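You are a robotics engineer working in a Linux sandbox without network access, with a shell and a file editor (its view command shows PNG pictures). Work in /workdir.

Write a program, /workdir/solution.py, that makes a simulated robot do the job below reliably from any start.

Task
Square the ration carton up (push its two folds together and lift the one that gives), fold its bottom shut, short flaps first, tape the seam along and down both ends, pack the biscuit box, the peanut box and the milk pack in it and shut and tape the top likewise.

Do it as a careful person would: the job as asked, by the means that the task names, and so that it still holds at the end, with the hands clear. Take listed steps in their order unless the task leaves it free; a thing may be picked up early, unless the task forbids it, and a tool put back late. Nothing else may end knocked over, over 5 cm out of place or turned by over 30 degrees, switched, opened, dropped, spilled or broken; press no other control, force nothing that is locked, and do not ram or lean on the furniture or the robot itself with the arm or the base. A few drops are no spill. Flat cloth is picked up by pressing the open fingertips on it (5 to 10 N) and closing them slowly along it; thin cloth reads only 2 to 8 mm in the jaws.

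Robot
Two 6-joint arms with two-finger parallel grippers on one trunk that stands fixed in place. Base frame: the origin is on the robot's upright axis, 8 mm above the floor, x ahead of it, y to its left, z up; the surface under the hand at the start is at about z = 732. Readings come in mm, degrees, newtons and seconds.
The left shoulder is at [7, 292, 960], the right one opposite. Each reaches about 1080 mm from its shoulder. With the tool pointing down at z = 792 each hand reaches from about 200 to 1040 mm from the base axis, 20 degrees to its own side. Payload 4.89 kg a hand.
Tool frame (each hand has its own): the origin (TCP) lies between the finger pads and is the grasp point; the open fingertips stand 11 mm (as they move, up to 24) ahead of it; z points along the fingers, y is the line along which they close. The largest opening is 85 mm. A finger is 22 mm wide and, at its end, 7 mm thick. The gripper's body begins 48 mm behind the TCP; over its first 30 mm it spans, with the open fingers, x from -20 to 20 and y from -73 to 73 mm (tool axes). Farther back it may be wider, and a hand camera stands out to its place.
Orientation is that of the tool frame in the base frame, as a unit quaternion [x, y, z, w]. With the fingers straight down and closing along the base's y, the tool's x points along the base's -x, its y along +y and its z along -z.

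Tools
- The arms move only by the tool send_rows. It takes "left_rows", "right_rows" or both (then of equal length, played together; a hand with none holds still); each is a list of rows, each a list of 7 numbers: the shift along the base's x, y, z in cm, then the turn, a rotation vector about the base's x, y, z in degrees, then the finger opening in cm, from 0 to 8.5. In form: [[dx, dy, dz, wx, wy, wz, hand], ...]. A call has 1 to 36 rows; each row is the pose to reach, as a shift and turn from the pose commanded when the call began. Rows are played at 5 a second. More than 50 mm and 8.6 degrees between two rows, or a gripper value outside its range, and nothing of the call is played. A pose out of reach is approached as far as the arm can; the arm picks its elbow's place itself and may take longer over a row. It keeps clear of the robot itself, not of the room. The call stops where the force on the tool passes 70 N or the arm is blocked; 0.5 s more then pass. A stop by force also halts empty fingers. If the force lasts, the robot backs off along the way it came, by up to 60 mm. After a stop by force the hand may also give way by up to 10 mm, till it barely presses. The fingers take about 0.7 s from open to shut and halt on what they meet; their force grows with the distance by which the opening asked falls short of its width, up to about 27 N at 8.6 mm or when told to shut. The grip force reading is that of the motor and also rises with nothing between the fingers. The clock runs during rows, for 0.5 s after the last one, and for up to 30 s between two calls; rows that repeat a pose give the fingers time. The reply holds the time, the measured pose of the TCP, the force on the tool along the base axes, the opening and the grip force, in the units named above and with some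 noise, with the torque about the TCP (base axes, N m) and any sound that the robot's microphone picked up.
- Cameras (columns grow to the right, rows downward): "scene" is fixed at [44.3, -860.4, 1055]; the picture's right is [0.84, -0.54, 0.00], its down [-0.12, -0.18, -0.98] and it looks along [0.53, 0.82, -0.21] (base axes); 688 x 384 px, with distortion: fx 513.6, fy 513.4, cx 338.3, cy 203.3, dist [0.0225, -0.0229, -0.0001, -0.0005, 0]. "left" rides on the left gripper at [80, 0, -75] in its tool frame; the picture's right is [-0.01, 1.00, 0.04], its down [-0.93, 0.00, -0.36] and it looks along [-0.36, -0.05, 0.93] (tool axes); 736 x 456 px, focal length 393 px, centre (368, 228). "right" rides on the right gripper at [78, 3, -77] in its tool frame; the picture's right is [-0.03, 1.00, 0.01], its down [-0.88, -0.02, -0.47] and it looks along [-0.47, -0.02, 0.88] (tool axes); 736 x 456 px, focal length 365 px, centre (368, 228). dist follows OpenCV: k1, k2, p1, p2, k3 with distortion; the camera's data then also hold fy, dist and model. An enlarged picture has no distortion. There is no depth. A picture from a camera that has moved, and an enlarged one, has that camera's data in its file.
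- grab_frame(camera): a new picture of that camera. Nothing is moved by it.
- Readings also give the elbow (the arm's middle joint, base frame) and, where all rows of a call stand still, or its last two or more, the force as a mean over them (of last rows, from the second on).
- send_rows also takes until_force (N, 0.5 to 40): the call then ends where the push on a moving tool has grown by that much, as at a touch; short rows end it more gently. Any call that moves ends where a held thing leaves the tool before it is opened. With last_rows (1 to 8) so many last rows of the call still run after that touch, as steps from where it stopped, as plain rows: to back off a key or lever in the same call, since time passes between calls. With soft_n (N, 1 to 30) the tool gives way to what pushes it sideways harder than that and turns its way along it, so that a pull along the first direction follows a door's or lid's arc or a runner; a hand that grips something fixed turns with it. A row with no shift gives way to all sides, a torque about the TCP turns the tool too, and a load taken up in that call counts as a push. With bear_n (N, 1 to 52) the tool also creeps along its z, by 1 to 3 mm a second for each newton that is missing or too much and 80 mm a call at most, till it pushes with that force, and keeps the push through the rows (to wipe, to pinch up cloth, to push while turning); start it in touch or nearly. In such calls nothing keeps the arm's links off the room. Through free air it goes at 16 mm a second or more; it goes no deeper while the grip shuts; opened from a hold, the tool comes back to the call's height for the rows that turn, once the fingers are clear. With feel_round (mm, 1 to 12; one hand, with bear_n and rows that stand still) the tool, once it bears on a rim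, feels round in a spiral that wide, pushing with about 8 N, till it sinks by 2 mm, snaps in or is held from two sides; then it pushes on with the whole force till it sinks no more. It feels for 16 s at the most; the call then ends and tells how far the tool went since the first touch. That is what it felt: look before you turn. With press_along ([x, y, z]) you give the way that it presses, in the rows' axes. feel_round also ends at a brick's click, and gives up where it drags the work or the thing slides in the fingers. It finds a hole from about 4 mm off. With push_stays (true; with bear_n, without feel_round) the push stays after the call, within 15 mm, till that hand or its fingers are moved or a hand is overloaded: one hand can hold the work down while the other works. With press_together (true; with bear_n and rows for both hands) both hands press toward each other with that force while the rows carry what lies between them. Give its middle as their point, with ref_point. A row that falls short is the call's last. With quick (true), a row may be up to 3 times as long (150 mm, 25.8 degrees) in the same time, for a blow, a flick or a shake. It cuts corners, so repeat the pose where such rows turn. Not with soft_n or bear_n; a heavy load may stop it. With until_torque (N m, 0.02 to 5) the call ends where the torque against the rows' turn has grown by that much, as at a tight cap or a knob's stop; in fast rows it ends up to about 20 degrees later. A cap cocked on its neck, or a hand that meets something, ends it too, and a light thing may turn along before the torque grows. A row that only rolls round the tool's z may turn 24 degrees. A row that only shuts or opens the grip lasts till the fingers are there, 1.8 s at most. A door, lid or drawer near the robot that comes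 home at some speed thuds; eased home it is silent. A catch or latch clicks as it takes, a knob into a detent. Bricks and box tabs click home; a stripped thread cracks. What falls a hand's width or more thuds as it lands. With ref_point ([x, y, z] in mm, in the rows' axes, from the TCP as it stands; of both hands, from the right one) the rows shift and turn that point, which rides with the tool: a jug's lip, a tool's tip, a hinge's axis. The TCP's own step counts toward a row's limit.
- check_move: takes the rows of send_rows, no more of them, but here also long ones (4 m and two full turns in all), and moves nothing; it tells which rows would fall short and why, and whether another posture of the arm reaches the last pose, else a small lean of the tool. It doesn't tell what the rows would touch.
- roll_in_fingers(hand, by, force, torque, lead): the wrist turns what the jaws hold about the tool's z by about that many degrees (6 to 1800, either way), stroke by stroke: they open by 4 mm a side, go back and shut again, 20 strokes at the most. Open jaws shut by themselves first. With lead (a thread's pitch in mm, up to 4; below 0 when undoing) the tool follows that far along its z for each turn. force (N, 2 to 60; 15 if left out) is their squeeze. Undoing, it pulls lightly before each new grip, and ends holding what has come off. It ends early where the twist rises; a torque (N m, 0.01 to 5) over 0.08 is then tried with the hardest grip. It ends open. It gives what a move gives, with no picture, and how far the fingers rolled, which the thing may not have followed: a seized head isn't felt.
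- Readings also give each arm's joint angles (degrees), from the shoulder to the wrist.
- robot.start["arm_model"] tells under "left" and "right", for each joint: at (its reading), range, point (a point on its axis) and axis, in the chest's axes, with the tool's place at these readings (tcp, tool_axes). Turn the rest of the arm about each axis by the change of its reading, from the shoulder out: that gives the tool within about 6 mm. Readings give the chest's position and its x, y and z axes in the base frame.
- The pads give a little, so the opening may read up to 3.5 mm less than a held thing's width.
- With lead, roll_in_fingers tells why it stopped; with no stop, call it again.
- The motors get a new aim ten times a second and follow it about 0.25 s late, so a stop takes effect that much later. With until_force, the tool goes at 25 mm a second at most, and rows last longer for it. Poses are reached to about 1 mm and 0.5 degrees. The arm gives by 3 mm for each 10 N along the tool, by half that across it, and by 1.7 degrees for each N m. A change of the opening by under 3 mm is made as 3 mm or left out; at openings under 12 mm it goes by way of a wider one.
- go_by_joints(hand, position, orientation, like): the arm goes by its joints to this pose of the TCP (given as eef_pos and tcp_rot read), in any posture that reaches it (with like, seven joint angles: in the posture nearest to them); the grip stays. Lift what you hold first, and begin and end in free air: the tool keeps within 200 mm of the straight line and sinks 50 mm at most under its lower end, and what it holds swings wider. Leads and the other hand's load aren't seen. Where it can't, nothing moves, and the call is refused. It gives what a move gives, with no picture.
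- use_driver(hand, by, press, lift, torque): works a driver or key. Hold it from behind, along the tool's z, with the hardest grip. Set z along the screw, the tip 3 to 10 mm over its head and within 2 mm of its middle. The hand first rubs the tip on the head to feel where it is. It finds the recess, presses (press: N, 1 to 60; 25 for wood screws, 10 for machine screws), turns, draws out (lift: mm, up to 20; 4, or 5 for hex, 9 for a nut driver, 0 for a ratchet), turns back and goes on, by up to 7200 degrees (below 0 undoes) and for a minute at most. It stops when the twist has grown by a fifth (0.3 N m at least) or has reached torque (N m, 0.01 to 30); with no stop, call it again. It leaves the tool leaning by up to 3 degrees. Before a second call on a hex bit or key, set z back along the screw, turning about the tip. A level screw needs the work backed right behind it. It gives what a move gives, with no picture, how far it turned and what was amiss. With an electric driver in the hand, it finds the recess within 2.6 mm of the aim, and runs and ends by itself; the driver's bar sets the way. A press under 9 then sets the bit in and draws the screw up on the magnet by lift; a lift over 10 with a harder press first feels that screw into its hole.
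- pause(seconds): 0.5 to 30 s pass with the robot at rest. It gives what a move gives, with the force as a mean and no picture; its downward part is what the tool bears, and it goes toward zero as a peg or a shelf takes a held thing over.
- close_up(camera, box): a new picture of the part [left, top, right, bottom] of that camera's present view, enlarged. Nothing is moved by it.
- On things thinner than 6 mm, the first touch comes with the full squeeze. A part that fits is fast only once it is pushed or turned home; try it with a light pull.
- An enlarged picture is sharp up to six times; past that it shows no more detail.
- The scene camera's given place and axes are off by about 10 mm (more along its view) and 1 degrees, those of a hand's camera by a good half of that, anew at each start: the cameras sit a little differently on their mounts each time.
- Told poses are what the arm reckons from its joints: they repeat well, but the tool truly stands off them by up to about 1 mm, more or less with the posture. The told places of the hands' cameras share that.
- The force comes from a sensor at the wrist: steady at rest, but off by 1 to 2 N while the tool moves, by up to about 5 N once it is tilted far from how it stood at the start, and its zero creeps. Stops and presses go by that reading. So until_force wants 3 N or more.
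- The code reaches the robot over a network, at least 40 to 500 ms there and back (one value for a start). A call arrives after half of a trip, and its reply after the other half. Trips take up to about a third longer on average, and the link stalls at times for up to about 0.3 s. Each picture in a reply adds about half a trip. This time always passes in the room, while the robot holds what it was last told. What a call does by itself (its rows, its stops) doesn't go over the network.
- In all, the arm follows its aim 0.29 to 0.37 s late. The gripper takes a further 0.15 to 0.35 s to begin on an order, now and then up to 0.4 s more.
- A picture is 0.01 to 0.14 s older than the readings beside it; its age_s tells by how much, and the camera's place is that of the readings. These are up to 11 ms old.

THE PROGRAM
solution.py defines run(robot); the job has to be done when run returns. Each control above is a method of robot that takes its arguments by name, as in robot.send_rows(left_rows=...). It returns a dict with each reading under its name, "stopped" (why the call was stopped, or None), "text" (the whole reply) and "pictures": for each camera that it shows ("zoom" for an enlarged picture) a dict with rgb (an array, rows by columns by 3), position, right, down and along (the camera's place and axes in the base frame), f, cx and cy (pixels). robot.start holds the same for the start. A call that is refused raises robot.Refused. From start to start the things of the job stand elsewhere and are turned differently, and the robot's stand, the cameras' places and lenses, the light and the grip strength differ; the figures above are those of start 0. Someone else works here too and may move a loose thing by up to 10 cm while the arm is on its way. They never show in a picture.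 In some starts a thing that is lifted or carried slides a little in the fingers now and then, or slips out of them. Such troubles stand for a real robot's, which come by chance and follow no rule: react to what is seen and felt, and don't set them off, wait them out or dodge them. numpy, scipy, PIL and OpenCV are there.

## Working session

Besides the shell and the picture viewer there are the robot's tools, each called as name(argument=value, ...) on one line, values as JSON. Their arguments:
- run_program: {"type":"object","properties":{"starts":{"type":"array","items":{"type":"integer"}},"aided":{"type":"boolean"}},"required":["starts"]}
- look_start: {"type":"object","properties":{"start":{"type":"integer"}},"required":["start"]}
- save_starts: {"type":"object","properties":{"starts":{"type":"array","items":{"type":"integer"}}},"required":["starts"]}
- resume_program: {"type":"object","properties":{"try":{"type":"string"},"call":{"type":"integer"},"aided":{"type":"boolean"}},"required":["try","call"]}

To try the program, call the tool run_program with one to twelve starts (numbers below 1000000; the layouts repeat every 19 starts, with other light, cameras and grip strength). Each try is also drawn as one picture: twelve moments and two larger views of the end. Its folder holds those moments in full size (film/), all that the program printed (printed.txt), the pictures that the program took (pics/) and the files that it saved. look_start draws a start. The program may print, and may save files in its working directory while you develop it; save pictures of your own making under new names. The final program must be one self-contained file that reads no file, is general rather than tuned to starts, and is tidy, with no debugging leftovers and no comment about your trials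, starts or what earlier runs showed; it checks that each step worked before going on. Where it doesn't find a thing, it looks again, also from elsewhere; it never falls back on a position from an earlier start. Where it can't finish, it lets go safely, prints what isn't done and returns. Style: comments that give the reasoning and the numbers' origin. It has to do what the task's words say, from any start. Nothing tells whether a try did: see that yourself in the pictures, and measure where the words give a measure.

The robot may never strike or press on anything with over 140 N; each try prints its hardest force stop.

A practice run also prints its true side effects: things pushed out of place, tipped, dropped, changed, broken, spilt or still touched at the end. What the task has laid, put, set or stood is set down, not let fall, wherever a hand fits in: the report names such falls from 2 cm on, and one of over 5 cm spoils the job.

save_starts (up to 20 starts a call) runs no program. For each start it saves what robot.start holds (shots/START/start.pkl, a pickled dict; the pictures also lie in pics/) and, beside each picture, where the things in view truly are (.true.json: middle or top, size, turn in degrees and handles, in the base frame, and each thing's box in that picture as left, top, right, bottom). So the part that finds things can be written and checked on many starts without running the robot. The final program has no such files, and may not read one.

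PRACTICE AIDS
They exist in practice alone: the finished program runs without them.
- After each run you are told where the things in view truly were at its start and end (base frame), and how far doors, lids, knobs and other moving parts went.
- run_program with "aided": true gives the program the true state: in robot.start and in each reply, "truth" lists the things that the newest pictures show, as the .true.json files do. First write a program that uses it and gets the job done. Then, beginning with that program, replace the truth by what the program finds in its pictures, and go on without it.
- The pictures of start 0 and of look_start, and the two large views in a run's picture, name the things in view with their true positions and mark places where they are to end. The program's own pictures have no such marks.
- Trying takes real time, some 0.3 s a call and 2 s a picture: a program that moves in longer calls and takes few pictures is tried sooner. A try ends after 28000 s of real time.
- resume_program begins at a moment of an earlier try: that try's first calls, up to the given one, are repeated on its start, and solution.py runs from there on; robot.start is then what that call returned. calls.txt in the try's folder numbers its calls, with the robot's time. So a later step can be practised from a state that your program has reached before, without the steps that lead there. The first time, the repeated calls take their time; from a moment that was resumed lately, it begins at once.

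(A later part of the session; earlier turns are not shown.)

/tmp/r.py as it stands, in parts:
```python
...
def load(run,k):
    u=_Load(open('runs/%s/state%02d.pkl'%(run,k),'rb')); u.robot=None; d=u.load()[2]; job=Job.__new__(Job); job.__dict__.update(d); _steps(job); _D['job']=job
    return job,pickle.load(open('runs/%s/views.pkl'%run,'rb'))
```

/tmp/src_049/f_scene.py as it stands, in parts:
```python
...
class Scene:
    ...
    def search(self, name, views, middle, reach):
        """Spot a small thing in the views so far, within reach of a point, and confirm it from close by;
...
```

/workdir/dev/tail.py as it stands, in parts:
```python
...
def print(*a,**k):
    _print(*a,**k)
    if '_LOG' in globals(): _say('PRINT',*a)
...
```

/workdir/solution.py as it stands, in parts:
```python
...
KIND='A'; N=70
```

```bash
cd /workdir && for r in runs/048_* runs/050_*; do echo "== $r"; grep -E "^[0-9]+ t[0-9]+ (grip/take/pack|carry_on/grip/take|take/pack)" $r/log.txt | sed -E 's/L\([^)]*\) R\([^)]*\)//; s/take\/pack\/persist/T/; s/grip\/take\/pack/G/; s/carry_on\/grip\/take/C/; s/\[.stopped in row ([0-9]).*left the tool.\]/LEFT\1/' | awk '{$1=""; printf "%s |", $0} END {print ""}' | cut -c1-520; done
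```

```text
== runs/048_start24
 t519 T g0,0 w 66.1 66.9 | t521 G g5,0 w 48.6 66.9 | t569 T g0,0 w 69.9 69.9 | t571 G g10,0 w 53.2 69.9 | t616 T g0,0 w 49.0 49.0 | t618 G g8,0 w 32.3 49.0 |
== runs/048_start25
 t574 T g0,0 w 62.7 62.7 | t576 G g10,0 w 45.1 62.7 | t635 T g0,0 w 66.1 66.1 | t637 G g0,14 w 66.1 50.1 | t685 T g0,0 w 47.6 47.9 | t687 G g4,0 w 30.0 47.9 | t689 G g0,0 w 36.1 47.9 | t692 G g11,0 w 29.7 47.9 |
== runs/048_start26
 t507 T g0,0 w 63.2 64.0 | t509 G g0,4 w 63.2 46.5 | t511 G g0,0 w 63.2 52.0 | t513 G g0,9 w 63.2 46.0 | t561 T g0,0 w 66.8 66.0 | t563 G g0,10 w 66.8 50.5 | t608 T g0,0 w 47.5 47.2 | t610 G g7,0 w 29.2 47.2 |
== runs/048_start28
 t497 T g0,0 w 60.1 59.1 | t500 G g6,0 w 42.4 59.1 | t550 T g0,0 w 62.0 62.0 | t552 G g7,0 w 46.8 62.0 | t601 T g0,0 w 49.1 49.7 | t603 G g6,0 w 33.1 49.7 |
== runs/048_start38
 t531 T g0,0 w 64.0 64.3 | t533 G g5,0 w 46.7 64.3 | t535 G g0,0 w 52.8 64.3 | t537 G g8,0 w 46.4 64.3 | t581 T g0,0 w 68.5 68.5 | t583 G g5,0 w 51.2 68.5 | t630 T g0,0 w 48.3 48.8 | t632 G g3,0 w 30.4 48.8 | t634 G g0,0 w 36.5 48.8 | t636 G g5,0 w 30.1 48.8 | t637 G g0,0 w 37.1 48.8 | t640 G g10,0 w 29.6 48.8 |
== runs/048_start41
 t628 T g0,0 w 60.0 60.3 | t630 G g6,0 w 43.2 60.3 | t690 T g0,0 w 63.9 63.6 | t692 G g8,0 w 47.7 63.6 | t755 T g0,0 w 63.6 63.6 | t757 G g12,0 w 47.1 63.6 | t816 T g0,0 w 54.3 55.2 | t818 G g6,0 w 37.2 55.2 |
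== runs/050_start46
 t492 T g0,0 w 60.5 60.1 | t493 G g0,6 w 60.5 42.9 | t540 T g0,0 w 65.1 64.4 | t542 G g0,2 w 65.1 47.2 | t543 G g0,0 w 65.1 53.0 | t545 G g0,6 w 65.1 47.2 | t590 T g0,0 w 49.5 49.1 | t592 G g0,5 w 49.5 32.4 | t593 G g0,0 w 49.5 37.1 | t595 G g0,10 w 49.5 31.6 |
== runs/050_start49
 t497 T g0,0 w 62.0 62.0 | t499 G g10,0 w 44.8 62.0 | t545 T g0,0 w 66.4 65.6 | t547 G g14,0 w 49.2 65.6 | t595 T g0,0 w 47.6 46.8 | t597 G g5,0 w 29.6 46.8 |
== runs/050_start50
 t718 T g0,0 w 65.5 65.2 | t720 G g3,0 w 47.9 65.2 | t722 G g0,0 w 53.2 65.2 | t724 G g6,0 w 47.9 65.2 | t769 T g0,0 w 68.9 68.0 | t771 G g6,0 w 52.9 68.0 | t820 T g0,0 w 52.4 52.1 | t821 G g5,0 w 36.1 52.1 |
== runs/050_start51
 t582 T g0,0 w 59.7 58.9 | t584 G g0,4 w 59.7 42.5 | t586 G g0,0 w 59.7 47.2 | t588 G g0,11 w 59.7 41.7 | t644 T g0,0 w 63.2 63.2 | t646 G g6,0 w 46.4 63.2 | t703 T g0,0 w 47.6 46.8 | t706 G g0,8 w 47.6 30.0 |
== runs/050_start52
 t471 T g0,0 w 65.7 64.7 ['stopped in row 21 (left hand): touch'] | t499 T g0,0 w 64.0 64.0 | t501 G g6,0 w 47.2 64.0 | t545 T g0,0 w 68.6 68.3 | t547 G g5,0 w 52.1 68.3 | t548 G g0,0 w 56.8 68.3 | t550 G g10,0 w 51.5 68.3 | t591 T g0,0 w 45.5 46.5 | t593 G g8,0 w 29.0 46.5 |
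== runs/050_start54
 t564 T g0,0 w 61.6 61.6 | t566 G g4,0 w 43.6 61.6 | t568 G g0,0 w 49.6 61.6 | t570 G g7,0 w 43.6 61.6 | t625 T g0,0 w 63.2 63.2 | t627 G g8,0 w 47.6 63.2 | t680 T g0,0 w 50.4 50.8 | t684 G g0,0 w 50.4 32.0 LEFT3 | t685 C g0,0 w 50.4 32.0 | t686 C g0,0 w 50.4 32.0 | t689 G g0,0 w 50.4 38.8 | t691 G g0,1 w 50.4 31.2 | t693 G g0,0 w 50.4 39.2 | t695 G g0,0 w 50.4 38.4 LEFT3 | t696 C g0,0 w 50.4 29.6 | t698 C g0,0 w 50.4 29.6 | t700 G g0,0 w 50.4 38.8 | t702 G g0,4 w 50.4 28.8 |
== runs/050_start55
 t538 T g0,0 w 63.6 64.5 | t540 G g11,0 w 48.3 64.5 | t584 T g0,0 w 69.3 69.5 | t586 G g8,0 w 53.5 69.5 | t636 T g0,0 w 48.3 48.3 | t637 G g3,0 w 30.0 48.3 | t639 G g0,0 w 35.9 48.3 | t641 G g5,0 w 29.6 48.3 | t643 G g0,0 w 36.3 48.3 | t645 G g7,0 w 29.2 48.3 |
== runs/050_start58
 t516 T g0,0 w 62.0 62.0 | t519 G g0,4 w 62.0 45.2 | t521 G g0,0 w 62.0 50.0 | t522 G g0,5 w 62.0 44.8 | t524 G g0,0 w 62.0 49.6 | t526 G g0,9 w 62.0 44.4 | t576 T g0,0 w 64.8 65.2 | t578 G g0,6 w 64.8 49.2 | t628 T g0,0 w 46.8 46.8 | t630 G g0,5 w 46.8 29.6 | t632 G g0,0 w 46.8 34.4 | t634 G g0,7 w 46.8 29.2 |
== runs/050_start59
 t452 T g0,0 w 60.1 60.1 | t453 G g6,0 w 42.8 60.1 | t497 T g0,0 w 63.2 62.8 | t499 G g6,0 w 47.2 62.8 | t545 T g0,0 w 54.8 54.8 | t547 G g7,0 w 39.3 54.8 |
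== runs/050_start61
 t533 T g0,0 w 65.2 65.5 | t536 G g0,0 w 49.6 65.5 crack LEFT3 | t537 C g0,0 w 46.5 65.5 | t538 C g0,0 w 46.5 65.5 | t540 G g0,0 w 53.5 65.5 | t542 G g0,0 w 45.6 65.5 | t544 G g0,0 w 53.5 65.5 | t546 G g2,0 w 45.1 65.5 | t548 G g0,0 w 54.0 65.5 | t550 G g6,0 w 44.5 65.5 | t604 T g0,0 w 69.2 69.2 | t606 G g7,0 w 52.4 69.2 | t656 T g0,0 w 45.6 45.6 | t658 G g8,0 w 29.7 45.6 |
```

```bash
cd /workdir
cat > dev/e21.py <<'E'
import numpy as np
def run(robot):
    def call(rows):
        t=S['t']; r=robot.send_rows(left_rows=rows); S['t']=r['clock']
        return round(r['clock']-t,1),r['left_gripper_width'],round(r['left_gripper_force'],1),r.get('heard',''),r['stopped'],r
    S={'t':robot.start['clock']}
    row=lambda w,z=0:[0,0,z,0,0,0,w/10]
    V={'A':lambda w:[row(w)]*3,'B':lambda w:[row(w)],
       'C':lambda w:[row(w,z) for z in (.1,.2,.1,0,.1,0)],
       'D':lambda w:[row(w+d) for d in (14.4,10.8,7.2,3.6,0)]}
    w=47.0; out=[]
    for i in range(N):
        a=call(V[KIND](w))
        out.append(a[0])
        if a[4] or a[3] or a[2]<3 or i<2 or a[2]>10:
            print(i,w,a[:5])
            if a[4] and not S.get('said'): S['said']=1; print([l for l in a[5]['text'].split('\n') if 'stopped' in l or 'note' in l])
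            b=call([row(w)]); print('   then',b[:5])
            if b[2]<3: w-=1.5
        o=call([row(w+18)])
        if o[4] or abs(o[1]-w-18)>1: print('open',i,o[:5]); call([row(w+18)])
    print(KIND,np.unique(out,return_counts=True))
E
(cat dev/e21.py; echo "KIND='A'; N=70") > solution.py
```

```text
(no output)
```

resume_program(try="050_start61", call=295, aided=true)

```text
start 61: the program ran to its end; ended at 797 s after 145 calls; force stops 0; side effects: the hand isn't clear of wj biscuits; picture: runs/051_start61/film.png
truly, at the start (base frame, mm): ration carton middle [665.0, -163.0, 743.0], turned -117.0 degrees; biscuit box middle [578.0, 8.0, 762.0], turned 9.0 degrees; ration carton inside top [621.0, -141.0, 815.0], turned -117.0 degrees; peanut box middle [635.0, 165.0, 759.0], turned 126.0 degrees; milk pack middle [809.0, 79.0, 789.0], turned 66.0 degrees; ration carton back top flap middle [684.0, -329.0, 752.0], turned to 0.0 degrees (shut 90.0, open 0.0); red tape gun middle [657.0, -584.0, 770.0], turned 63.0 degrees; ration carton back wall middle [603.0, -288.0, 752.0], turned to 178.0 degrees (shut 90.0, open 0.0); ration carton left bottom flap middle [603.0, -93.0, 749.0], turned to 0.0 degrees (shut 90.0, open 0.0); ration carton back bottom flap middle [521.0, -247.0, 752.0], turned to 0.0 degrees (shut 90.0, open 0.0); ration carton front bottom flap middle [584.0, -122.0, 743.0], turned to 0.0 degrees (shut 90.0, open 0.0); ration carton front top flap middle [747.0, -204.0, 743.0], turned to 0.0 degrees (shut 90.0, open 0.0)
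truly, at the end (base frame, mm): ration carton middle [622.0, -152.0, 799.0], turned 31.0 degrees; biscuit box middle [576.0, 7.0, 762.0], turned 9.0 degrees; ration carton inside top [659.0, -213.0, 749.0], turned 31.0 degrees; peanut box middle [635.0, 165.0, 759.0], turned 126.0 degrees; milk pack middle [809.0, 79.0, 789.0], turned 66.0 degrees; ration carton front top flap middle [608.0, -128.0, 877.0], turned to -51.1 degrees (shut 90.0, open 0.0); ration carton front bottom flap middle [641.0, -182.0, 743.0], turned to 90.2 degrees (shut 90.0, open 0.0); ration carton right bottom flap middle [722.0, -177.0, 747.0], turned to 89.9 degrees (shut 90.0, open 0.0); ration carton right wall middle [752.0, -158.0, 799.0], turned to 88.5 degrees (shut 90.0, open 0.0); ration carton left bottom flap middle [599.0, -248.0, 747.0], turned to 89.9 degrees (shut 90.0, open 0.0); ration carton right top flap middle [752.0, -158.0, 886.0], turned to 0.0 degrees (shut 90.0, open 0.0); ration carton left wall middle [569.0, -267.0, 799.0], turned to 88.5 degrees (shut 90.0, open 0.0); ration carton back bottom flap middle [680.0, -243.0, 743.0], turned to 90.2 degrees (shut 90.0, open 0.0); ration carton left top flap middle [569.0, -267.0, 886.0], turned to -0.2 degrees (shut 90.0, open 0.0); ration carton back wall middle [699.0, -273.0, 799.0], turned to 91.5 degrees (shut 90.0, open 0.0); ration carton back top flap middle [713.0, -298.0, 876.0], turned to -51.8 degrees (shut 90.0, open 0.0)
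truly, parts that move: ration carton back top flap turns from 90 (shut) to 0 (open) degrees: 0 at the start, -88.4 to 1.9 on the way, -51.8 at the end; ration carton back wall turns from 90 (shut) to 0 (open) degrees: 178 at the start, 45 to 178 on the way, 91.5 at the end; ration carton left bottom flap turns from 90 (shut) to 0 (open) degrees: 0 at the start, 0 to 144.9 on the way, 89.9 at the end; ration carton back bottom flap turns from 90 (shut) to 0 (open) degrees: 0 at the start, 0 to 90.3 on the way, 90.2 at the end; ration carton front bottom flap turns from 90 (shut) to 0 (open) degrees: 0 at the start, 0 to 90.3 on the way, 90.2 at the end; ration carton front top flap turns from 90 (shut) to 0 (open) degrees: 0 at the start, -87.4 to 1.7 on the way, -51.1 at the end; ration carton left wall turns from 90 (shut) to 0 (open) degrees: 2 at the start, 2 to 135 on the way, 88.5 at the end; ration carton left top flap turns from 90 (shut) to 0 (open) degrees: 0 at the start, -0.2 to 0 on the way, -0.2 at the end
0 47.0 (2.6, 47.9, 3.1, '', None)
   then (1.1, 47.9, 3.4, '', None)
1 47.0 (1.9, 47.9, 3.9, '', None)
   then (1.1, 47.9, 3.8, '', None)
2 47.0 (2.5, 48.4, 0.1, '', 'stopped in row 3 (left hand): the held thing left the tool; the commanded pose is now the measured one')
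['stopped in row 3 (left hand): the held thing left the tool; the commanded pose is now the measured one']
   then (1.1, 48.4, 0.0, '', None)
3 45.5 (1.9, 45.6, 0.6, '', None)
   then (1.1, 45.6, 0.1, '', None)
4 44.0 (1.9, 45.1, 2.1, '', None)
   then (1.1, 45.1, 2.1, '', None)
A (array([1.9, 2. , 2.1, 2.2, 2.3, 2.5, 2.6, 2.7, 2.8, 3.1]), array([36,  6,  9,  1,  1,  2,  6,  6,  2,  1]))
```

```bash
cd /workdir && cat > /tmp/q.py <<'E'
import pickle,glob,re
for r in sorted(glob.glob('runs/048_*')+glob.glob('runs/050_*')):
    try: D=pickle.load(open(r+'/views.pkl','rb'))
    except Exception as e: print(r,e); continue
    S={}
    for n,T in D['truth']:
        for t in T:
            if t['name'] in('biscuit box','peanut box','milk pack'): S.setdefault(t['name'],t['size'])
    L=[l for l in open(r+'/log.txt') if re.match(r'\d+ t\d+ (grip/take/pack|take/pack)',l)]
    out=[]
    for a,b in zip(L,L[1:]):
        if ' take/pack' in a and 'grip/take' in b:
            m=re.search(r'g(\d+),(\d+) w (\S+) (\S+)',b); n=re.search(r' w (\S+) (\S+)',a)
            k=0 if float(m[3])<float(m[4]) else 1
            out.append('fit%.1f w%s f%s'%(float(n[1+k])-16,m[3+k],m[1+k]))
    print(r[5:],[S.get(k) for k in('biscuit box','peanut box','milk pack')],out)
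E
python3 /tmp/q.py
```

```text
048_start24 [[124.0, 50.0, 43.0], [92.0, 54.0, 37.0], [42.0, 34.0, 96.0]] ['fit50.1 w48.6 f5', 'fit53.9 w53.2 f10', 'fit33.0 w32.3 f8']
048_start25 [[117.0, 47.0, 41.0], [86.0, 51.0, 35.0], [39.0, 31.0, 88.0]] ['fit46.7 w45.1 f10', 'fit50.1 w50.1 f14', 'fit31.6 w30.0 f4']
048_start26 [[117.0, 47.0, 41.0], [87.0, 51.0, 35.0], [38.0, 31.0, 102.0]] ['fit48.0 w46.5 f4', 'fit50.0 w50.5 f10', 'fit31.5 w29.2 f7']
048_start28 [[108.0, 43.0, 38.0], [80.0, 47.0, 32.0], [43.0, 35.0, 100.0]] ['fit44.1 w42.4 f6', 'fit46.0 w46.8 f7', 'fit33.1 w33.1 f6']
048_start38 [[118.0, 47.0, 41.0], [88.0, 52.0, 35.0], [39.0, 31.0, 91.0]] ['fit48.0 w46.7 f5', 'fit52.5 w51.2 f5', 'fit32.3 w30.4 f3']
048_start41 [[110.0, 44.0, 38.0], [81.0, 48.0, 32.0], [39.0, 31.0, 92.0]] ['fit44.0 w43.2 f6', 'fit47.9 w47.7 f8', 'fit47.6 w47.1 f12', 'fit38.3 w37.2 f6']
050_start46 [[109.0, 44.0, 38.0], [81.0, 47.0, 32.0], [42.0, 34.0, 102.0]] ['fit44.1 w42.9 f6', 'fit48.4 w47.2 f2', 'fit33.1 w32.4 f5']
050_start49 [[115.0, 46.0, 40.0], [85.0, 50.0, 34.0], [38.0, 31.0, 97.0]] ['fit46.0 w44.8 f10', 'fit50.4 w49.2 f14', 'fit31.6 w29.6 f5']
050_start50 [[122.0, 49.0, 42.0], [90.0, 53.0, 36.0], [37.0, 30.0, 97.0]] ['fit49.5 w47.9 f3', 'fit52.9 w52.9 f6', 'fit36.4 w36.1 f5']
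050_start51 [[107.0, 43.0, 37.0], [79.0, 47.0, 32.0], [39.0, 31.0, 100.0]] ['fit42.9 w42.5 f4', 'fit47.2 w46.4 f6', 'fit30.8 w30.0 f8']
050_start52 [[120.0, 48.0, 42.0], [89.0, 52.0, 36.0], [38.0, 30.0, 95.0]] ['fit48.0 w47.2 f6', 'fit52.6 w52.1 f5', 'fit29.5 w29.0 f8']
050_start54 [[111.0, 44.0, 39.0], [82.0, 48.0, 33.0], [43.0, 35.0, 92.0]] ['fit45.6 w43.6 f4', 'fit47.2 w47.6 f8', 'fit34.8 w32.0 f0']
050_start55 [[124.0, 50.0, 43.0], [92.0, 54.0, 37.0], [38.0, 30.0, 90.0]] ['fit47.6 w48.3 f11', 'fit53.3 w53.5 f8', 'fit32.3 w30.0 f3']
050_start58 [[114.0, 46.0, 40.0], [84.0, 50.0, 34.0], [38.0, 31.0, 95.0]] ['fit46.0 w45.2 f4', 'fit49.2 w49.2 f6', 'fit30.8 w29.6 f5']
050_start59 [[110.0, 44.0, 38.0], [81.0, 48.0, 32.0], [40.0, 32.0, 91.0]] ['fit44.1 w42.8 f6', 'fit47.2 w47.2 f6', 'fit38.8 w39.3 f7']
050_start61 [[121.0, 48.0, 42.0], [90.0, 53.0, 36.0], [39.0, 31.0, 96.0]] ['fit49.2 w49.6 f0', 'fit53.2 w52.4 f7', 'fit29.6 w29.7 f8']
```

```bash
cd /workdir && cat > dev/e21.py <<'E'
import numpy as np
def run(robot):
    def call(rows):
        t=S['t']; r=robot.send_rows(left_rows=rows); S['t']=r['clock']
        return round(r['clock']-t,1),r['left_gripper_width'],round(r['left_gripper_force'],1),r.get('heard',''),(r['stopped'] or '')[11:16]
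    S={'t':robot.start['clock']}
    row=lambda w,z=0:[0,0,z,0,0,0,w/10]
    V={'A':lambda w:[row(w)]*3,'B':lambda w:[row(w)],
       'C':lambda w:[row(w,z) for z in (.2,0,0,0,0)],
       'D':lambda w:[row(w+d) for d in (7.2,3.6,0,0)]}
    w=46.5; out={k:[] for k in KINDS}; log=open('all.txt','w')
    for i in range(N):
        kind=KINDS[i%len(KINDS)]
        a=call(V[kind](w)); out[kind].append(a[0]); print(i,kind,w,a,file=log)
        if a[4] or a[3] or a[2]<2.5:
            b=call([row(w)]); print(i,kind,w,a,'then',b)
            for _ in range(8):
                call([row(w+7)]); b=call([row(w)]*3)
                if b[2]>4.5: break
                w-=1
            print('    now',w,b)
        o=call([row(w+18)]); print('  open',o,file=log)
        if o[4] or abs(o[1]-w-18)>1: print('open',i,o); call([row(w+18)])
        if w<20: break
    print({k:len(v) for k,v in out.items()})
E
(cat dev/e21.py; echo "KINDS='ABCD'; N=400") > solution.py
```

```text
(no output)
```

resume_program(try="050_start61", call=295)

```text
start 61: the program ran to its end; ended at 1922 s after 800 calls; force stops 0; side effects: the hand isn't clear of wj biscuits; picture: runs/052_start61/film.png
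truly, at the start (base frame, mm): ration carton middle [665.0, -163.0, 743.0], turned -117.0 degrees; biscuit box middle [578.0, 8.0, 762.0], turned 9.0 degrees; ration carton inside top [621.0, -141.0, 815.0], turned -117.0 degrees; peanut box middle [635.0, 165.0, 759.0], turned 126.0 degrees; milk pack middle [809.0, 79.0, 789.0], turned 66.0 degrees; ration carton back top flap middle [684.0, -329.0, 752.0], turned to 0.0 degrees (shut 90.0, open 0.0); red tape gun middle [657.0, -584.0, 770.0], turned 63.0 degrees; ration carton back wall middle [603.0, -288.0, 752.0], turned to 178.0 degrees (shut 90.0, open 0.0); ration carton left bottom flap middle [603.0, -93.0, 749.0], turned to 0.0 degrees (shut 90.0, open 0.0); ration carton back bottom flap middle [521.0, -247.0, 752.0], turned to 0.0 degrees (shut 90.0, open 0.0); ration carton front bottom flap middle [584.0, -122.0, 743.0], turned to 0.0 degrees (shut 90.0, open 0.0); ration carton front top flap middle [747.0, -204.0, 743.0], turned to 0.0 degrees (shut 90.0, open 0.0)
truly, at the end (base frame, mm): ration carton middle [622.0, -152.0, 799.0], turned 31.0 degrees; biscuit box middle [570.0, 6.0, 762.0], turned 9.0 degrees; ration carton inside top [659.0, -213.0, 749.0], turned 31.0 degrees; peanut box middle [635.0, 165.0, 759.0], turned 126.0 degrees; milk pack middle [809.0, 79.0, 789.0], turned 66.0 degrees; ration carton front top flap middle [608.0, -128.0, 877.0], turned to -51.1 degrees (shut 90.0, open 0.0); ration carton front bottom flap middle [641.0, -182.0, 743.0], turned to 90.2 degrees (shut 90.0, open 0.0); ration carton right bottom flap middle [722.0, -177.0, 747.0], turned to 89.9 degrees (shut 90.0, open 0.0); ration carton right wall middle [752.0, -158.0, 799.0], turned to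 88.5 degrees (shut 90.0, open 0.0); ration carton left bottom flap middle [599.0, -248.0, 747.0], turned to 89.9 degrees (shut 90.0, open 0.0); ration carton right top flap middle [752.0, -158.0, 886.0], turned to 0.0 degrees (shut 90.0, open 0.0); ration carton left wall middle [569.0, -267.0, 799.0], turned to 88.5 degrees (shut 90.0, open 0.0); ration carton back bottom flap middle [680.0, -243.0, 743.0], turned to 90.2 degrees (shut 90.0, open 0.0); ration carton left top flap middle [569.0, -267.0, 886.0], turned to -0.2 degrees (shut 90.0, open 0.0); ration carton back wall middle [699.0, -273.0, 799.0], turned to 91.5 degrees (shut 90.0, open 0.0); ration carton back top flap middle [713.0, -298.0, 876.0], turned to -51.8 degrees (shut 90.0, open 0.0)
truly, parts that move: ration carton back top flap turns from 90 (shut) to 0 (open) degrees: 0 at the start, -51.8 to 0 on the way, -51.8 at the end; ration carton back wall turns from 90 (shut) to 0 (open) degrees: 178 at the start, 91.5 to 178 on the way, 91.5 at the end; ration carton left bottom flap turns from 90 (shut) to 0 (open) degrees: 0 at the start, 0 to 89.9 on the way, 89.9 at the end; ration carton back bottom flap turns from 90 (shut) to 0 (open) degrees: 0 at the start, 0 to 90.2 on the way, 90.2 at the end; ration carton front bottom flap turns from 90 (shut) to 0 (open) degrees: 0 at the start, 0 to 90.2 on the way, 90.2 at the end; ration carton front top flap turns from 90 (shut) to 0 (open) degrees: 0 at the start, -51.1 to 0 on the way, -51.1 at the end; ration carton right bottom flap turns from 90 (shut) to 0 (open) degrees: 89.9 at the start, 89.9 to 89.9 on the way, 89.9 at the end; ration carton right wall turns from 90 (shut) to 0 (open) degrees: 88.5 at the start, 88.5 to 88.5 on the way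, 88.5 at the end
{'A': 100, 'B': 100, 'C': 100, 'D': 100}
```

```bash
cd /workdir && python3 - <<'E'
import re,numpy as np,collections
R=collections.defaultdict(list)
for l in open('runs/052_start61/all.txt'):
    m=re.match(r'(\d+) (\w) (\S+) \((\S+), (\S+), (\S+),',l)
    if m: R[m[2]].append([float(m[k]) for k in(1,4,5,6)])
    m=re.match(r'  open \((\S+), (\S+), (\S+),',l)
    if m: R['o'].append([0]+[float(m[k]) for k in(1,2,3)])
for k,v in R.items():
    v=np.array(v); print(k,'dt',dict(zip(*map(lambda a:a.tolist(),np.unique(v[:,1],return_counts=True)))),'w',v[:,2].min(),v[:,2].max(),'f',v[:,3].min(),v[:,3].max())
E
grep -v open runs/052_start61/all.txt | head -12;  grep -v open runs/052_start61/all.txt | tail -3
```

```text
A dt {1.8: 1, 1.9: 65, 2.0: 8, 2.1: 21, 2.2: 2, 2.3: 3} w 47.6 47.6 f 3.1 4.9
o dt {1.4: 3, 1.5: 254, 1.6: 31, 1.7: 70, 1.8: 14, 1.9: 19, 2.0: 5, 2.1: 3, 2.2: 1} w 64.4 64.7 f 0.0 0.3
B dt {1.5: 70, 1.6: 6, 1.7: 14, 1.8: 6, 1.9: 4} w 47.6 47.6 f 3.4 5.1
C dt {1.8: 2, 1.9: 88, 2.0: 10} w 47.6 47.9 f 3.7 5.1
D dt {1.8: 1, 1.9: 5, 2.1: 74, 2.2: 14, 2.3: 5, 2.4: 1} w 47.6 47.6 f 3.5 5.6
0 A 46.5 (1.9, 47.6, 4.5, '', '')
1 B 46.5 (1.5, 47.6, 4.9, '', '')
2 C 46.5 (1.9, 47.6, 4.4, '', '')
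3 D 46.5 (2.1, 47.6, 4.9, '', '')
4 A 46.5 (2.1, 47.6, 4.4, '', '')
5 B 46.5 (1.8, 47.6, 4.4, '', '')
6 C 46.5 (1.9, 47.6, 4.6, '', '')
7 D 46.5 (2.1, 47.6, 4.4, '', '')
8 A 46.5 (2.0, 47.6, 4.4, '', '')
9 B 46.5 (1.5, 47.6, 4.5, '', '')
10 C 46.5 (1.9, 47.9, 4.3, '', '')
11 D 46.5 (2.2, 47.6, 4.5, '', '')
397 B 46.5 (1.5, 47.6, 3.7, '', '')
398 C 46.5 (1.9, 47.9, 5.0, '', '')
399 D 46.5 (2.2, 47.6, 3.9, '', '')
```

```bash
cd /workdir && cat > dev/e21.py <<'E'
import numpy as np
def run(robot):
    def call(rows):
        t=S['t']; r=robot.send_rows(left_rows=rows); S['t']=r['clock']
        return round(r['clock']-t,1),r['left_gripper_width'],round(r['left_gripper_force'],1),r.get('heard',''),(r['stopped'] or '')[11:16]
    S={'t':robot.start['clock']}
    row=lambda w,z=0:[0,0,z,0,0,0,w/10]
    V={'A':lambda w:[row(w)]*3,'B':lambda w:[row(w)],
       'C':lambda w:[row(w,z) for z in (.2,0,0,0,0,0,0,0)],
       'E':lambda w:[row(w,z) for z in (.2,0,.2,0,.2,0)]}
    base=46.5; log=open('all.txt','w')
    for kind in KINDS:
        n=0
        for rep in range(3):
            for d in np.arange(1.2,-.1,-.1):
                w=round(base+d,1); a=call(V[kind](w)); print(kind,w,a,file=log); n+=1
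                if a[4] or a[3] or a[2]>7: print(kind,w,a)
                call([row(w+18)])
            for _ in range(14):
                b=call(V['E'](base)); call([row(base+18)])
                if b[2]>3.3: break
                base-=.5
            print(kind,n,'reference',base,b[1:3])
E
(cat dev/e21.py; echo "KINDS='ECBA'") > solution.py
```

```text
(no output)
```

resume_program(try="050_start61", call=295)

```text
start 61: the program ran to its end; ended at 1140 s after 336 calls; force stops 0; side effects: the hand isn't clear of wj biscuits; picture: runs/053_start61/film.png
truly, at the start (base frame, mm): ration carton middle [665.0, -163.0, 743.0], turned -117.0 degrees; biscuit box middle [578.0, 8.0, 762.0], turned 9.0 degrees; ration carton inside top [621.0, -141.0, 815.0], turned -117.0 degrees; peanut box middle [635.0, 165.0, 759.0], turned 126.0 degrees; milk pack middle [809.0, 79.0, 789.0], turned 66.0 degrees; ration carton back top flap middle [684.0, -329.0, 752.0], turned to 0.0 degrees (shut 90.0, open 0.0); red tape gun middle [657.0, -584.0, 770.0], turned 63.0 degrees; ration carton back wall middle [603.0, -288.0, 752.0], turned to 178.0 degrees (shut 90.0, open 0.0); ration carton left bottom flap middle [603.0, -93.0, 749.0], turned to 0.0 degrees (shut 90.0, open 0.0); ration carton back bottom flap middle [521.0, -247.0, 752.0], turned to 0.0 degrees (shut 90.0, open 0.0); ration carton front bottom flap middle [584.0, -122.0, 743.0], turned to 0.0 degrees (shut 90.0, open 0.0); ration carton front top flap middle [747.0, -204.0, 743.0], turned to 0.0 degrees (shut 90.0, open 0.0)
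truly, at the end (base frame, mm): ration carton middle [622.0, -152.0, 799.0], turned 31.0 degrees; biscuit box middle [575.0, 6.0, 762.0], turned 8.0 degrees; ration carton inside top [659.0, -213.0, 749.0], turned 31.0 degrees; peanut box middle [635.0, 165.0, 759.0], turned 126.0 degrees; milk pack middle [809.0, 79.0, 789.0], turned 66.0 degrees; ration carton front top flap middle [608.0, -128.0, 877.0], turned to -51.1 degrees (shut 90.0, open 0.0); ration carton front bottom flap middle [641.0, -182.0, 743.0], turned to 90.2 degrees (shut 90.0, open 0.0); ration carton right bottom flap middle [722.0, -177.0, 747.0], turned to 89.9 degrees (shut 90.0, open 0.0); ration carton right wall middle [752.0, -158.0, 799.0], turned to 88.5 degrees (shut 90.0, open 0.0); ration carton left bottom flap middle [599.0, -248.0, 747.0], turned to 89.9 degrees (shut 90.0, open 0.0); ration carton right top flap middle [752.0, -158.0, 886.0], turned to 0.0 degrees (shut 90.0, open 0.0); ration carton left wall middle [569.0, -267.0, 799.0], turned to 88.5 degrees (shut 90.0, open 0.0); ration carton back bottom flap middle [680.0, -243.0, 743.0], turned to 90.2 degrees (shut 90.0, open 0.0); ration carton left top flap middle [569.0, -267.0, 886.0], turned to -0.2 degrees (shut 90.0, open 0.0); ration carton back wall middle [699.0, -273.0, 799.0], turned to 91.5 degrees (shut 90.0, open 0.0); ration carton back top flap middle [713.0, -298.0, 876.0], turned to -51.8 degrees (shut 90.0, open 0.0)
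truly, parts that move: ration carton back top flap turns from 90 (shut) to 0 (open) degrees: 0 at the start, -51.8 to 0 on the way, -51.8 at the end; ration carton back wall turns from 90 (shut) to 0 (open) degrees: 178 at the start, 91.5 to 178 on the way, 91.5 at the end; ration carton left bottom flap turns from 90 (shut) to 0 (open) degrees: 0 at the start, 0 to 89.9 on the way, 89.9 at the end; ration carton back bottom flap turns from 90 (shut) to 0 (open) degrees: 0 at the start, 0 to 90.2 on the way, 90.2 at the end; ration carton front bottom flap turns from 90 (shut) to 0 (open) degrees: 0 at the start, 0 to 90.2 on the way, 90.2 at the end; ration carton front top flap turns from 90 (shut) to 0 (open) degrees: 0 at the start, -51.1 to 0 on the way, -51.1 at the end; ration carton right bottom flap turns from 90 (shut) to 0 (open) degrees: 89.9 at the start, 89.9 to 89.9 on the way, 89.9 at the end; ration carton right wall turns from 90 (shut) to 0 (open) degrees: 88.5 at the start, 88.5 to 88.5 on the way, 88.5 at the end
E 13 reference 46.5 (47.9, 4.0)
E 26 reference 46.5 (47.9, 4.1)
E 39 reference 46.5 (47.6, 4.2)
C 13 reference 46.5 (47.9, 4.0)
C 26 reference 46.5 (47.6, 4.6)
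C 39 reference 46.5 (47.9, 4.4)
B 13 reference 46.5 (47.6, 3.9)
B 26 reference 46.5 (47.6, 4.6)
B 39 reference 46.5 (47.9, 4.0)
A 13 reference 46.5 (47.6, 5.0)
A 26 reference 46.5 (47.6, 4.3)
A 39 reference 46.5 (47.6, 4.7)
```

```bash
cd /workdir && python3 - <<'E'
import re,collections
R=collections.defaultdict(lambda:collections.defaultdict(list))
for l in open('runs/053_start61/all.txt'):
    m=re.match(r'(\w) (\S+) \((\S+), (\S+), (\S+),',l)
    R[m[2]][m[1]].append('%s/%s/%s'%(m[3],m[4][1:],m[5]))
for w,v in R.items(): print(w,' | '.join(k+' '+' '.join(v[k]) for k in 'EBA'))
E
awk 'NR>295{printf "%.1f ", $2-p} {p=$2}' runs/051_start61/calls.txt | cut -c1-700; head -3 runs/051_start61/calls.txt;  awk '{printf "%.1f ", $2-p} {p=$2}' runs/051_start61/calls.txt | cut -c1-600
```

```text
47.7 E 2.1/7.9/2.4 2.1/7.9/1.7 2.1/7.9/1.6 | B 1.5/7.9/2.1 1.5/7.9/1.6 1.7/7.9/1.3 | A 1.9/7.9/1.9 1.9/7.9/1.9 1.9/7.9/2.3
47.6 E 2.1/8.4/1.4 2.1/8.4/0.7 2.1/8.4/1.3 | B 1.9/8.4/0.8 1.7/8.4/0.3 1.7/8.4/1.1 | A 1.9/8.4/0.7 1.9/8.4/0.6 2.0/8.4/1.0
47.5 E 2.1/7.9/2.7 2.1/7.9/2.0 2.1/7.9/2.9 | B 1.7/7.9/2.7 1.7/7.9/3.2 1.5/7.9/3.3 | A 1.9/7.9/2.6 1.9/7.9/2.2 1.9/7.9/2.5
47.4 E 2.1/8.4/1.1 2.1/8.4/0.8 2.1/8.4/1.2 | B 1.5/8.4/0.9 1.5/8.4/1.2 1.5/8.4/0.9 | A 1.9/8.4/0.9 1.9/8.4/1.5 1.9/8.4/1.3
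47.3 E 2.1/7.9/2.9 2.1/7.9/2.5 2.1/7.9/2.9 | B 1.5/7.9/2.7 1.5/7.9/3.2 1.7/7.9/2.9 | A 2.1/7.9/3.2 1.9/7.9/2.7 2.1/7.9/2.5
47.2 E 2.1/7.9/3.9 2.2/7.9/3.5 2.1/7.9/3.6 | B 1.6/7.9/3.5 1.5/7.9/3.7 1.5/7.9/4.0 | A 1.9/7.9/3.5 1.9/7.9/4.3 2.1/7.9/3.1
47.1 E 2.2/7.9/3.8 2.1/7.9/3.8 2.1/7.9/3.8 | B 1.5/7.9/1.6 1.5/7.9/1.3 1.5/7.9/2.3 | A 1.9/7.9/1.6 2.1/7.9/1.8 1.9/7.9/1.8
47.0 E 2.1/7.9/4.2 2.1/7.9/4.3 2.1/7.9/4.4 | B 1.5/7.9/2.9 1.8/7.9/3.3 1.5/7.9/3.3 | A 1.9/7.9/2.6 1.9/7.9/2.7 2.1/7.9/3.2
46.9 E 2.1/7.9/4.7 2.1/7.9/4.3 2.1/7.9/4.0 | B 1.5/7.9/4.2 1.9/7.6/2.9 1.5/7.9/3.5 | A 1.9/7.9/3.6 1.9/7.9/3.1 1.9/7.9/3.5
46.8 E 2.1/7.9/4.2 2.2/7.9/3.6 2.1/7.9/4.2 | B 1.5/7.6/3.9 1.5/7.6/3.6 1.7/7.6/4.0 | A 2.1/7.6/3.8 1.9/7.6/3.8 2.2/7.6/4.1
46.7 E 2.1/7.9/3.8 2.1/7.9/4.8 2.1/7.9/4.4 | B 1.5/7.6/3.9 1.5/7.6/4.2 1.5/7.6/3.9 | A 1.9/7.6/4.1 2.1/7.6/3.2 1.9/7.6/4.2
46.6 E 2.1/7.9/3.9 2.1/7.9/4.3 2.1/7.6/4.3 | B 1.5/7.6/4.2 1.5/7.6/3.9 1.7/7.6/4.6 | A 2.1/7.6/4.4 2.1/7.6/4.0 2.2/7.6/4.5
46.5 E 2.1/7.9/4.0 2.1/7.9/3.9 2.1/7.9/4.4 | B 1.5/7.6/3.8 1.5/7.6/3.9 1.5/7.6/4.2 | A 1.9/7.6/4.2 1.9/7.6/4.1 2.1/7.6/4.0
2.6 1.1 1.7 1.9 1.1 1.6 2.5 1.1 1.7 1.9 1.1 1.7 1.9 1.1 1.8 1.9 1.5 1.9 1.5 1.9 1.5 1.9 1.5 2.0 1.7 2.1 1.5 2.7 1.6 2.1 1.7 1.9 1.5 1.9 1.5 2.5 1.6 1.9 1.7 2.1 1.5 1.9 1.5 2.6 1.5 1.9 1.5 1.9 1.6 2.1 1.5 2.7 1.5 1.9 1.5 2.2 1.5 1.9 1.7 2.7 1.6 2.1 1.5 1.9 1.5 1.9 1.5 2.7 1.5 1.9 1.5 2.0 1.7 1.9 1.5 2.6 1.7 2.1 1.5 1.9 1.4 2.1 1.7 2.7 1.5 2.0 1.5 1.9 1.5 1.9 1.5 2.6 1.5 2.1 1.9 2.0 1.7 1.9 1.7 2.7 1.6 1.9 1.7 1.9 1.5 1.9 1.5 2.6 1.5 2.0 1.5 1.9 1.5 1.9 1.5 2.6 1.6 2.3 1.7 1.9 1.5 1.9 1.5 2.8 1.5 1.9 1.5 2.1 1.5 1.9 1.7 3.1 1.5 1.9 1.5 1.9 1.5 1.9 1.6 2.8 1.5 1.9 1.5 2.0 1.5 
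1 2.3 s send_rows
2 2.7 s check_move
3 5.0 s send_rows
2.3 0.4 2.3 0.3 0.4 1.0 2.9 0.2 0.5 0.9 2.5 0.3 0.5 0.6 3.7 0.2 0.5 0.6 3.5 0.3 0.4 0.6 5.1 0.2 0.5 0.9 2.6 0.3 0.5 1.8 3.8 0.3 0.5 3.5 0.3 0.5 2.5 0.2 0.9 2.9 0.3 0.5 3.5 0.3 0.5 2.5 0.3 1.1 2.9 0.2 0.5 3.6 0.2 0.5 2.5 0.3 1.1 2.5 0.3 0.5 3.5 0.2 0.5 2.1 0.3 1.1 2.7 0.2 0.5 1.6 2.5 0.3 0.5 1.7 1.9 1.7 1.3 2.5 1.5 0.4 2.5 0.3 0.4 0.5 2.5 0.3 0.4 2.2 1.8 2.1 1.8 2.2 2.7 6.1 10.8 5.7 0.4 2.5 0.3 0.4 0.6 2.5 0.3 0.4 0.7 2.7 0.2 0.5 0.5 2.5 0.3 0.4 2.4 2.5 5.7 1.4 2.3 0.4 3.1 0.3 0.4 0.7 3.1 0.3 0.4 0.6 2.7 0.3 0.4 0.8 1.9 0.3 0.4 0.8 2.2 0.2 0.5 12.9 4.5 0.3 1.8 2.1 4.9 2.1 1.5 0.4 3.3 0.3 0.4 0.
```

```bash
cd /workdir && cat > dev/e21.py <<'E'
import numpy as np
def run(robot):
    def call(rows):
        t=S['t']; r=robot.send_rows(left_rows=rows); S['t']=r['clock']; print(r['text'],file=log)
        return round(r['clock']-t,1),r['left_gripper_width'],round(r['left_gripper_force'],1),r.get('heard',''),r['stopped'],r
    S={'t':robot.start['clock']}; log=open('all.txt','w'); short=open('short.txt','w')
    row=lambda w,z=0:[0,0,z,0,0,0,w/10]
    V={'A':lambda w:[row(w)]*3,'B':lambda w:[row(w)],
       'E':lambda w:[row(w,z) for z in (.2,0,.2,0,.2,0)],
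       'D':lambda w:[row(w+d) for d in (14.4,10.8,7.2,3.6,0)]}
    w=47.0
    for i,kind in enumerate('A'*24+'B'*12+'E'*12+'D'*12+'A'*8):
        a=call(V[kind](w)); line='%d %s %.1f %s %s'%(i,kind,w,a[:3],'STOP' if a[4] else '')
        if i<5 and (a[4] or a[3] or a[2]<3 or i<2 or a[2]>10):
            b=call([row(w)]); line+=' then %s'%(b[:3],)
            if b[2]<3: w-=1.5
        o=call([row(w+18)]); print(line,'open',o[:2],file=short)
E
cat dev/e21.py > solution.py
```

```text
(no output)
```

resume_program(try="050_start61", call=295, aided=true)

```text
start 61: the program ran to its end; ended at 788 s after 141 calls; force stops 0; side effects: the hand isn't clear of wj biscuits; picture: runs/054_start61/film.png
truly, at the start (base frame, mm): ration carton middle [665.0, -163.0, 743.0], turned -117.0 degrees; biscuit box middle [578.0, 8.0, 762.0], turned 9.0 degrees; ration carton inside top [621.0, -141.0, 815.0], turned -117.0 degrees; peanut box middle [635.0, 165.0, 759.0], turned 126.0 degrees; milk pack middle [809.0, 79.0, 789.0], turned 66.0 degrees; ration carton back top flap middle [684.0, -329.0, 752.0], turned to 0.0 degrees (shut 90.0, open 0.0); red tape gun middle [657.0, -584.0, 770.0], turned 63.0 degrees; ration carton back wall middle [603.0, -288.0, 752.0], turned to 178.0 degrees (shut 90.0, open 0.0); ration carton left bottom flap middle [603.0, -93.0, 749.0], turned to 0.0 degrees (shut 90.0, open 0.0); ration carton back bottom flap middle [521.0, -247.0, 752.0], turned to 0.0 degrees (shut 90.0, open 0.0); ration carton front bottom flap middle [584.0, -122.0, 743.0], turned to 0.0 degrees (shut 90.0, open 0.0); ration carton front top flap middle [747.0, -204.0, 743.0], turned to 0.0 degrees (shut 90.0, open 0.0)
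truly, at the end (base frame, mm): ration carton middle [622.0, -152.0, 799.0], turned 31.0 degrees; biscuit box middle [577.0, 6.0, 762.0], turned 9.0 degrees; ration carton inside top [659.0, -213.0, 749.0], turned 31.0 degrees; peanut box middle [635.0, 165.0, 759.0], turned 126.0 degrees; milk pack middle [809.0, 79.0, 789.0], turned 66.0 degrees; ration carton front top flap middle [608.0, -128.0, 877.0], turned to -51.1 degrees (shut 90.0, open 0.0); ration carton front bottom flap middle [641.0, -182.0, 743.0], turned to 90.2 degrees (shut 90.0, open 0.0); ration carton right bottom flap middle [722.0, -177.0, 747.0], turned to 89.9 degrees (shut 90.0, open 0.0); ration carton right wall middle [752.0, -158.0, 799.0], turned to 88.5 degrees (shut 90.0, open 0.0); ration carton left bottom flap middle [599.0, -248.0, 747.0], turned to 89.9 degrees (shut 90.0, open 0.0); ration carton right top flap middle [752.0, -158.0, 886.0], turned to 0.0 degrees (shut 90.0, open 0.0); ration carton left wall middle [569.0, -267.0, 799.0], turned to 88.5 degrees (shut 90.0, open 0.0); ration carton back bottom flap middle [680.0, -243.0, 743.0], turned to 90.2 degrees (shut 90.0, open 0.0); ration carton left top flap middle [569.0, -267.0, 886.0], turned to -0.2 degrees (shut 90.0, open 0.0); ration carton back wall middle [699.0, -273.0, 799.0], turned to 91.5 degrees (shut 90.0, open 0.0); ration carton back top flap middle [713.0, -298.0, 876.0], turned to -51.8 degrees (shut 90.0, open 0.0)
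truly, parts that move: ration carton back top flap turns from 90 (shut) to 0 (open) degrees: 0 at the start, -51.8 to 0 on the way, -51.8 at the end; ration carton back wall turns from 90 (shut) to 0 (open) degrees: 178 at the start, 91.5 to 178 on the way, 91.5 at the end; ration carton left bottom flap turns from 90 (shut) to 0 (open) degrees: 0 at the start, 0 to 89.9 on the way, 89.9 at the end; ration carton back bottom flap turns from 90 (shut) to 0 (open) degrees: 0 at the start, 0 to 90.2 on the way, 90.2 at the end; ration carton front bottom flap turns from 90 (shut) to 0 (open) degrees: 0 at the start, 0 to 90.2 on the way, 90.2 at the end; ration carton front top flap turns from 90 (shut) to 0 (open) degrees: 0 at the start, -51.1 to 0 on the way, -51.1 at the end; ration carton right bottom flap turns from 90 (shut) to 0 (open) degrees: 89.9 at the start, 89.9 to 89.9 on the way, 89.9 at the end; ration carton right wall turns from 90 (shut) to 0 (open) degrees: 88.5 at the start, 88.5 to 88.5 on the way, 88.5 at the end
```

```bash
cd /workdir && tr -d '(),' < runs/054_start61/short.txt | sed 's/  */ /g' | paste - - 
```

```text
0 A 47.0 2.6 47.9 3.1 then 1.1 47.9 3.4 open 1.7 65.5	1 A 47.0 1.9 47.9 3.9 then 1.1 47.9 3.8 open 1.6 65.5
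2 A 47.0 2.5 48.4 0.1 STOP then 1.1 48.4 0.0 open 1.7 63.6	3 A 45.5 1.9 45.6 0.6 then 1.1 45.6 0.1 open 1.7 62.4
4 A 44.0 1.9 45.1 2.1 then 1.1 45.1 2.1 open 1.8 60.8	5 A 42.5 1.9 44.5 5.3 open 1.5 60.5
6 A 42.5 1.9 44.5 7.5 open 1.5 61.3	7 A 42.5 1.9 44.5 7.8 open 1.5 61.3
8 A 42.5 1.9 44.5 5.6 open 1.5 60.5	9 A 42.5 2.0 44.5 7.7 open 1.7 61.3
10 A 42.5 2.1 44.5 8.0 open 1.5 61.3	11 A 42.5 2.7 44.5 9.1 open 1.6 60.8
12 A 42.5 2.1 44.5 6.2 open 1.7 60.5	13 A 42.5 1.9 44.5 7.3 open 1.5 61.3
14 A 42.5 1.9 44.5 8.0 open 1.5 61.3	15 A 42.5 2.5 44.5 8.4 open 1.6 60.8
16 A 42.5 1.9 44.5 5.5 open 1.7 60.5	17 A 42.5 2.1 44.5 7.8 open 1.5 61.3
18 A 42.5 1.9 44.5 8.3 open 1.5 61.3	19 A 42.5 2.6 44.5 8.6 open 1.5 61.3
20 A 42.5 1.9 44.5 5.6 open 1.5 60.5	21 A 42.5 1.9 44.5 7.4 open 1.6 61.3
22 A 42.5 2.1 44.5 8.6 open 1.5 61.3	23 A 42.5 2.7 44.5 9.0 open 1.5 60.8
24 B 42.5 1.6 44.5 6.3 open 1.7 60.5	25 B 42.5 1.7 44.5 7.4 open 1.5 61.3
26 B 42.5 1.5 44.5 8.5 open 1.7 61.3	27 B 42.5 2.3 44.5 9.1 open 1.5 61.3
28 B 42.5 1.5 44.5 5.5 open 1.8 60.5	29 B 42.5 1.5 44.5 7.3 open 1.5 61.3
30 B 42.5 1.5 44.5 8.5 open 1.5 61.3	31 B 42.5 2.2 44.5 7.4 open 1.5 60.8
32 B 42.5 1.5 44.5 5.7 open 1.7 60.5	33 B 42.5 1.5 44.5 7.6 open 1.5 61.3
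34 B 42.5 1.5 44.5 8.0 open 1.6 61.3	35 B 42.5 2.1 44.5 9.0 open 1.5 61.3
36 E 42.5 2.9 44.5 8.8 open 1.7 61.3	37 E 42.5 2.1 44.8 6.1 open 1.5 60.5
38 E 42.5 2.1 44.5 7.2 open 1.5 61.3	39 E 42.5 2.1 44.5 8.1 open 1.5 61.3
40 E 42.5 2.2 44.5 8.4 open 1.9 61.3	41 E 42.5 2.1 44.5 10.2 open 1.9 60.8
42 E 42.5 2.1 44.8 6.3 open 2.0 60.5	43 E 42.5 2.1 44.5 8.0 open 1.9 61.3
44 E 42.5 2.1 44.5 8.4 open 1.9 61.3	45 E 42.5 2.8 44.5 9.1 open 1.5 61.3
46 E 42.5 2.1 44.8 6.4 open 1.5 60.5	47 E 42.5 2.1 44.5 7.0 open 1.9 61.3
48 D 42.5 2.5 44.5 6.6 open 1.5 60.5	49 D 42.5 2.2 44.5 5.4 open 1.6 60.5
50 D 42.5 2.1 44.5 7.0 open 1.5 60.5	51 D 42.5 2.1 44.5 5.7 open 1.5 60.5
52 D 42.5 2.3 44.5 6.0 open 1.6 60.5	53 D 42.5 2.3 44.5 7.6 open 1.5 61.3
54 D 42.5 2.1 44.5 7.3 open 1.9 61.3	55 D 42.5 2.1 44.5 6.0 open 1.5 60.5
56 D 42.5 1.9 44.5 6.2 open 1.6 60.5	57 D 42.5 2.1 44.0 16.2 open 1.3 60.5
58 D 42.5 2.1 44.5 8.7 open 1.5 61.3	59 D 42.5 2.3 44.5 7.0 open 1.8 60.5
60 A 42.5 1.9 44.5 8.0 open 1.7 61.3	61 A 42.5 1.9 44.0 10.3 open 1.5 60.8
62 A 42.5 1.9 44.5 6.1 open 1.5 60.5	63 A 42.5 1.9 44.5 7.6 open 1.9 61.3
64 A 42.5 2.2 44.5 8.2 open 1.5 61.3	65 A 42.5 2.5 44.5 8.7 open 1.5 61.3
66 A 42.5 1.9 44.5 5.2 open 1.5 60.5	67 A 42.5 1.9 44.5 7.5 open 1.5 61.3
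```

```bash
cd /workdir && cat > /tmp/q2.py <<'E'
import glob,re,numpy as np
allo=[]
for r in sorted(glob.glob('runs/048_*')+glob.glob('runs/050_*')):
    T={int(l.split()[0]):float(l.split()[1]) for l in open(r+'/calls.txt')}
    out=[];op=[]
    for l in open(r+'/log.txt'):
        m=re.match(r'(\d+) t\d+ (\S+) .*g(\d+),(\d+) w (\S+) (\S+)',l)
        if m and m[2].startswith('grip/'):
            n=int(m[1]); f=max(int(m[3]),int(m[4])); dt=T[n]-T[n-1]
            if m[2]=='grip/take/pack' and (f or 'left the' in l): out.append('%.1f/%d%s'%(dt,f,'!'*('left the' in l)))
            else: op.append('%.1f%s'%(dt,'s'*(f>15)))
    print(r[5:],' '.join(out),'|',' '.join(op))
E
python3 /tmp/q2.py; sed -n 1,40p runs/054_start61/all.txt | grep -v "^right\|^chest" | head -14 | cut -c1-200
```

```text
clock: 535.7
left_eef_pos: [571.0, 5.8, 786.7]
left_tcp_rot: [-0.075, 0.99, -0.009, -0.122]
left_ft_force: [-0.7, -1.0, 0.0]
left_mean force: [-0.75, -0.76, -0.07]
left_ft_torque: [0.16, -0.12, 0.03]
left_gripper_width: 47.9
left_gripper_force: 3.1
left_joint angles: [24.4, 40.8, 0.0, 87.0, 115.9, 82.4, 32.3]
left_elbow: [310.2, 299.2, 1282.0]
left joints allow a turn about the tool's z of: [200.0, -140.0]
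clock: 536.8
left_eef_pos: [571.0, 5.8, 786.7]
left_tcp_rot: [-0.075, 0.99, -0.009, -0.122]Traceback (most recent call last):
  File "/tmp/q2.py", line 9, in <module>
    n=int(m[1]); f=max(int(m[3]),int(m[4])); dt=T[n]-T[n-1]
                                                     ~^^^^^
KeyError: 0
```

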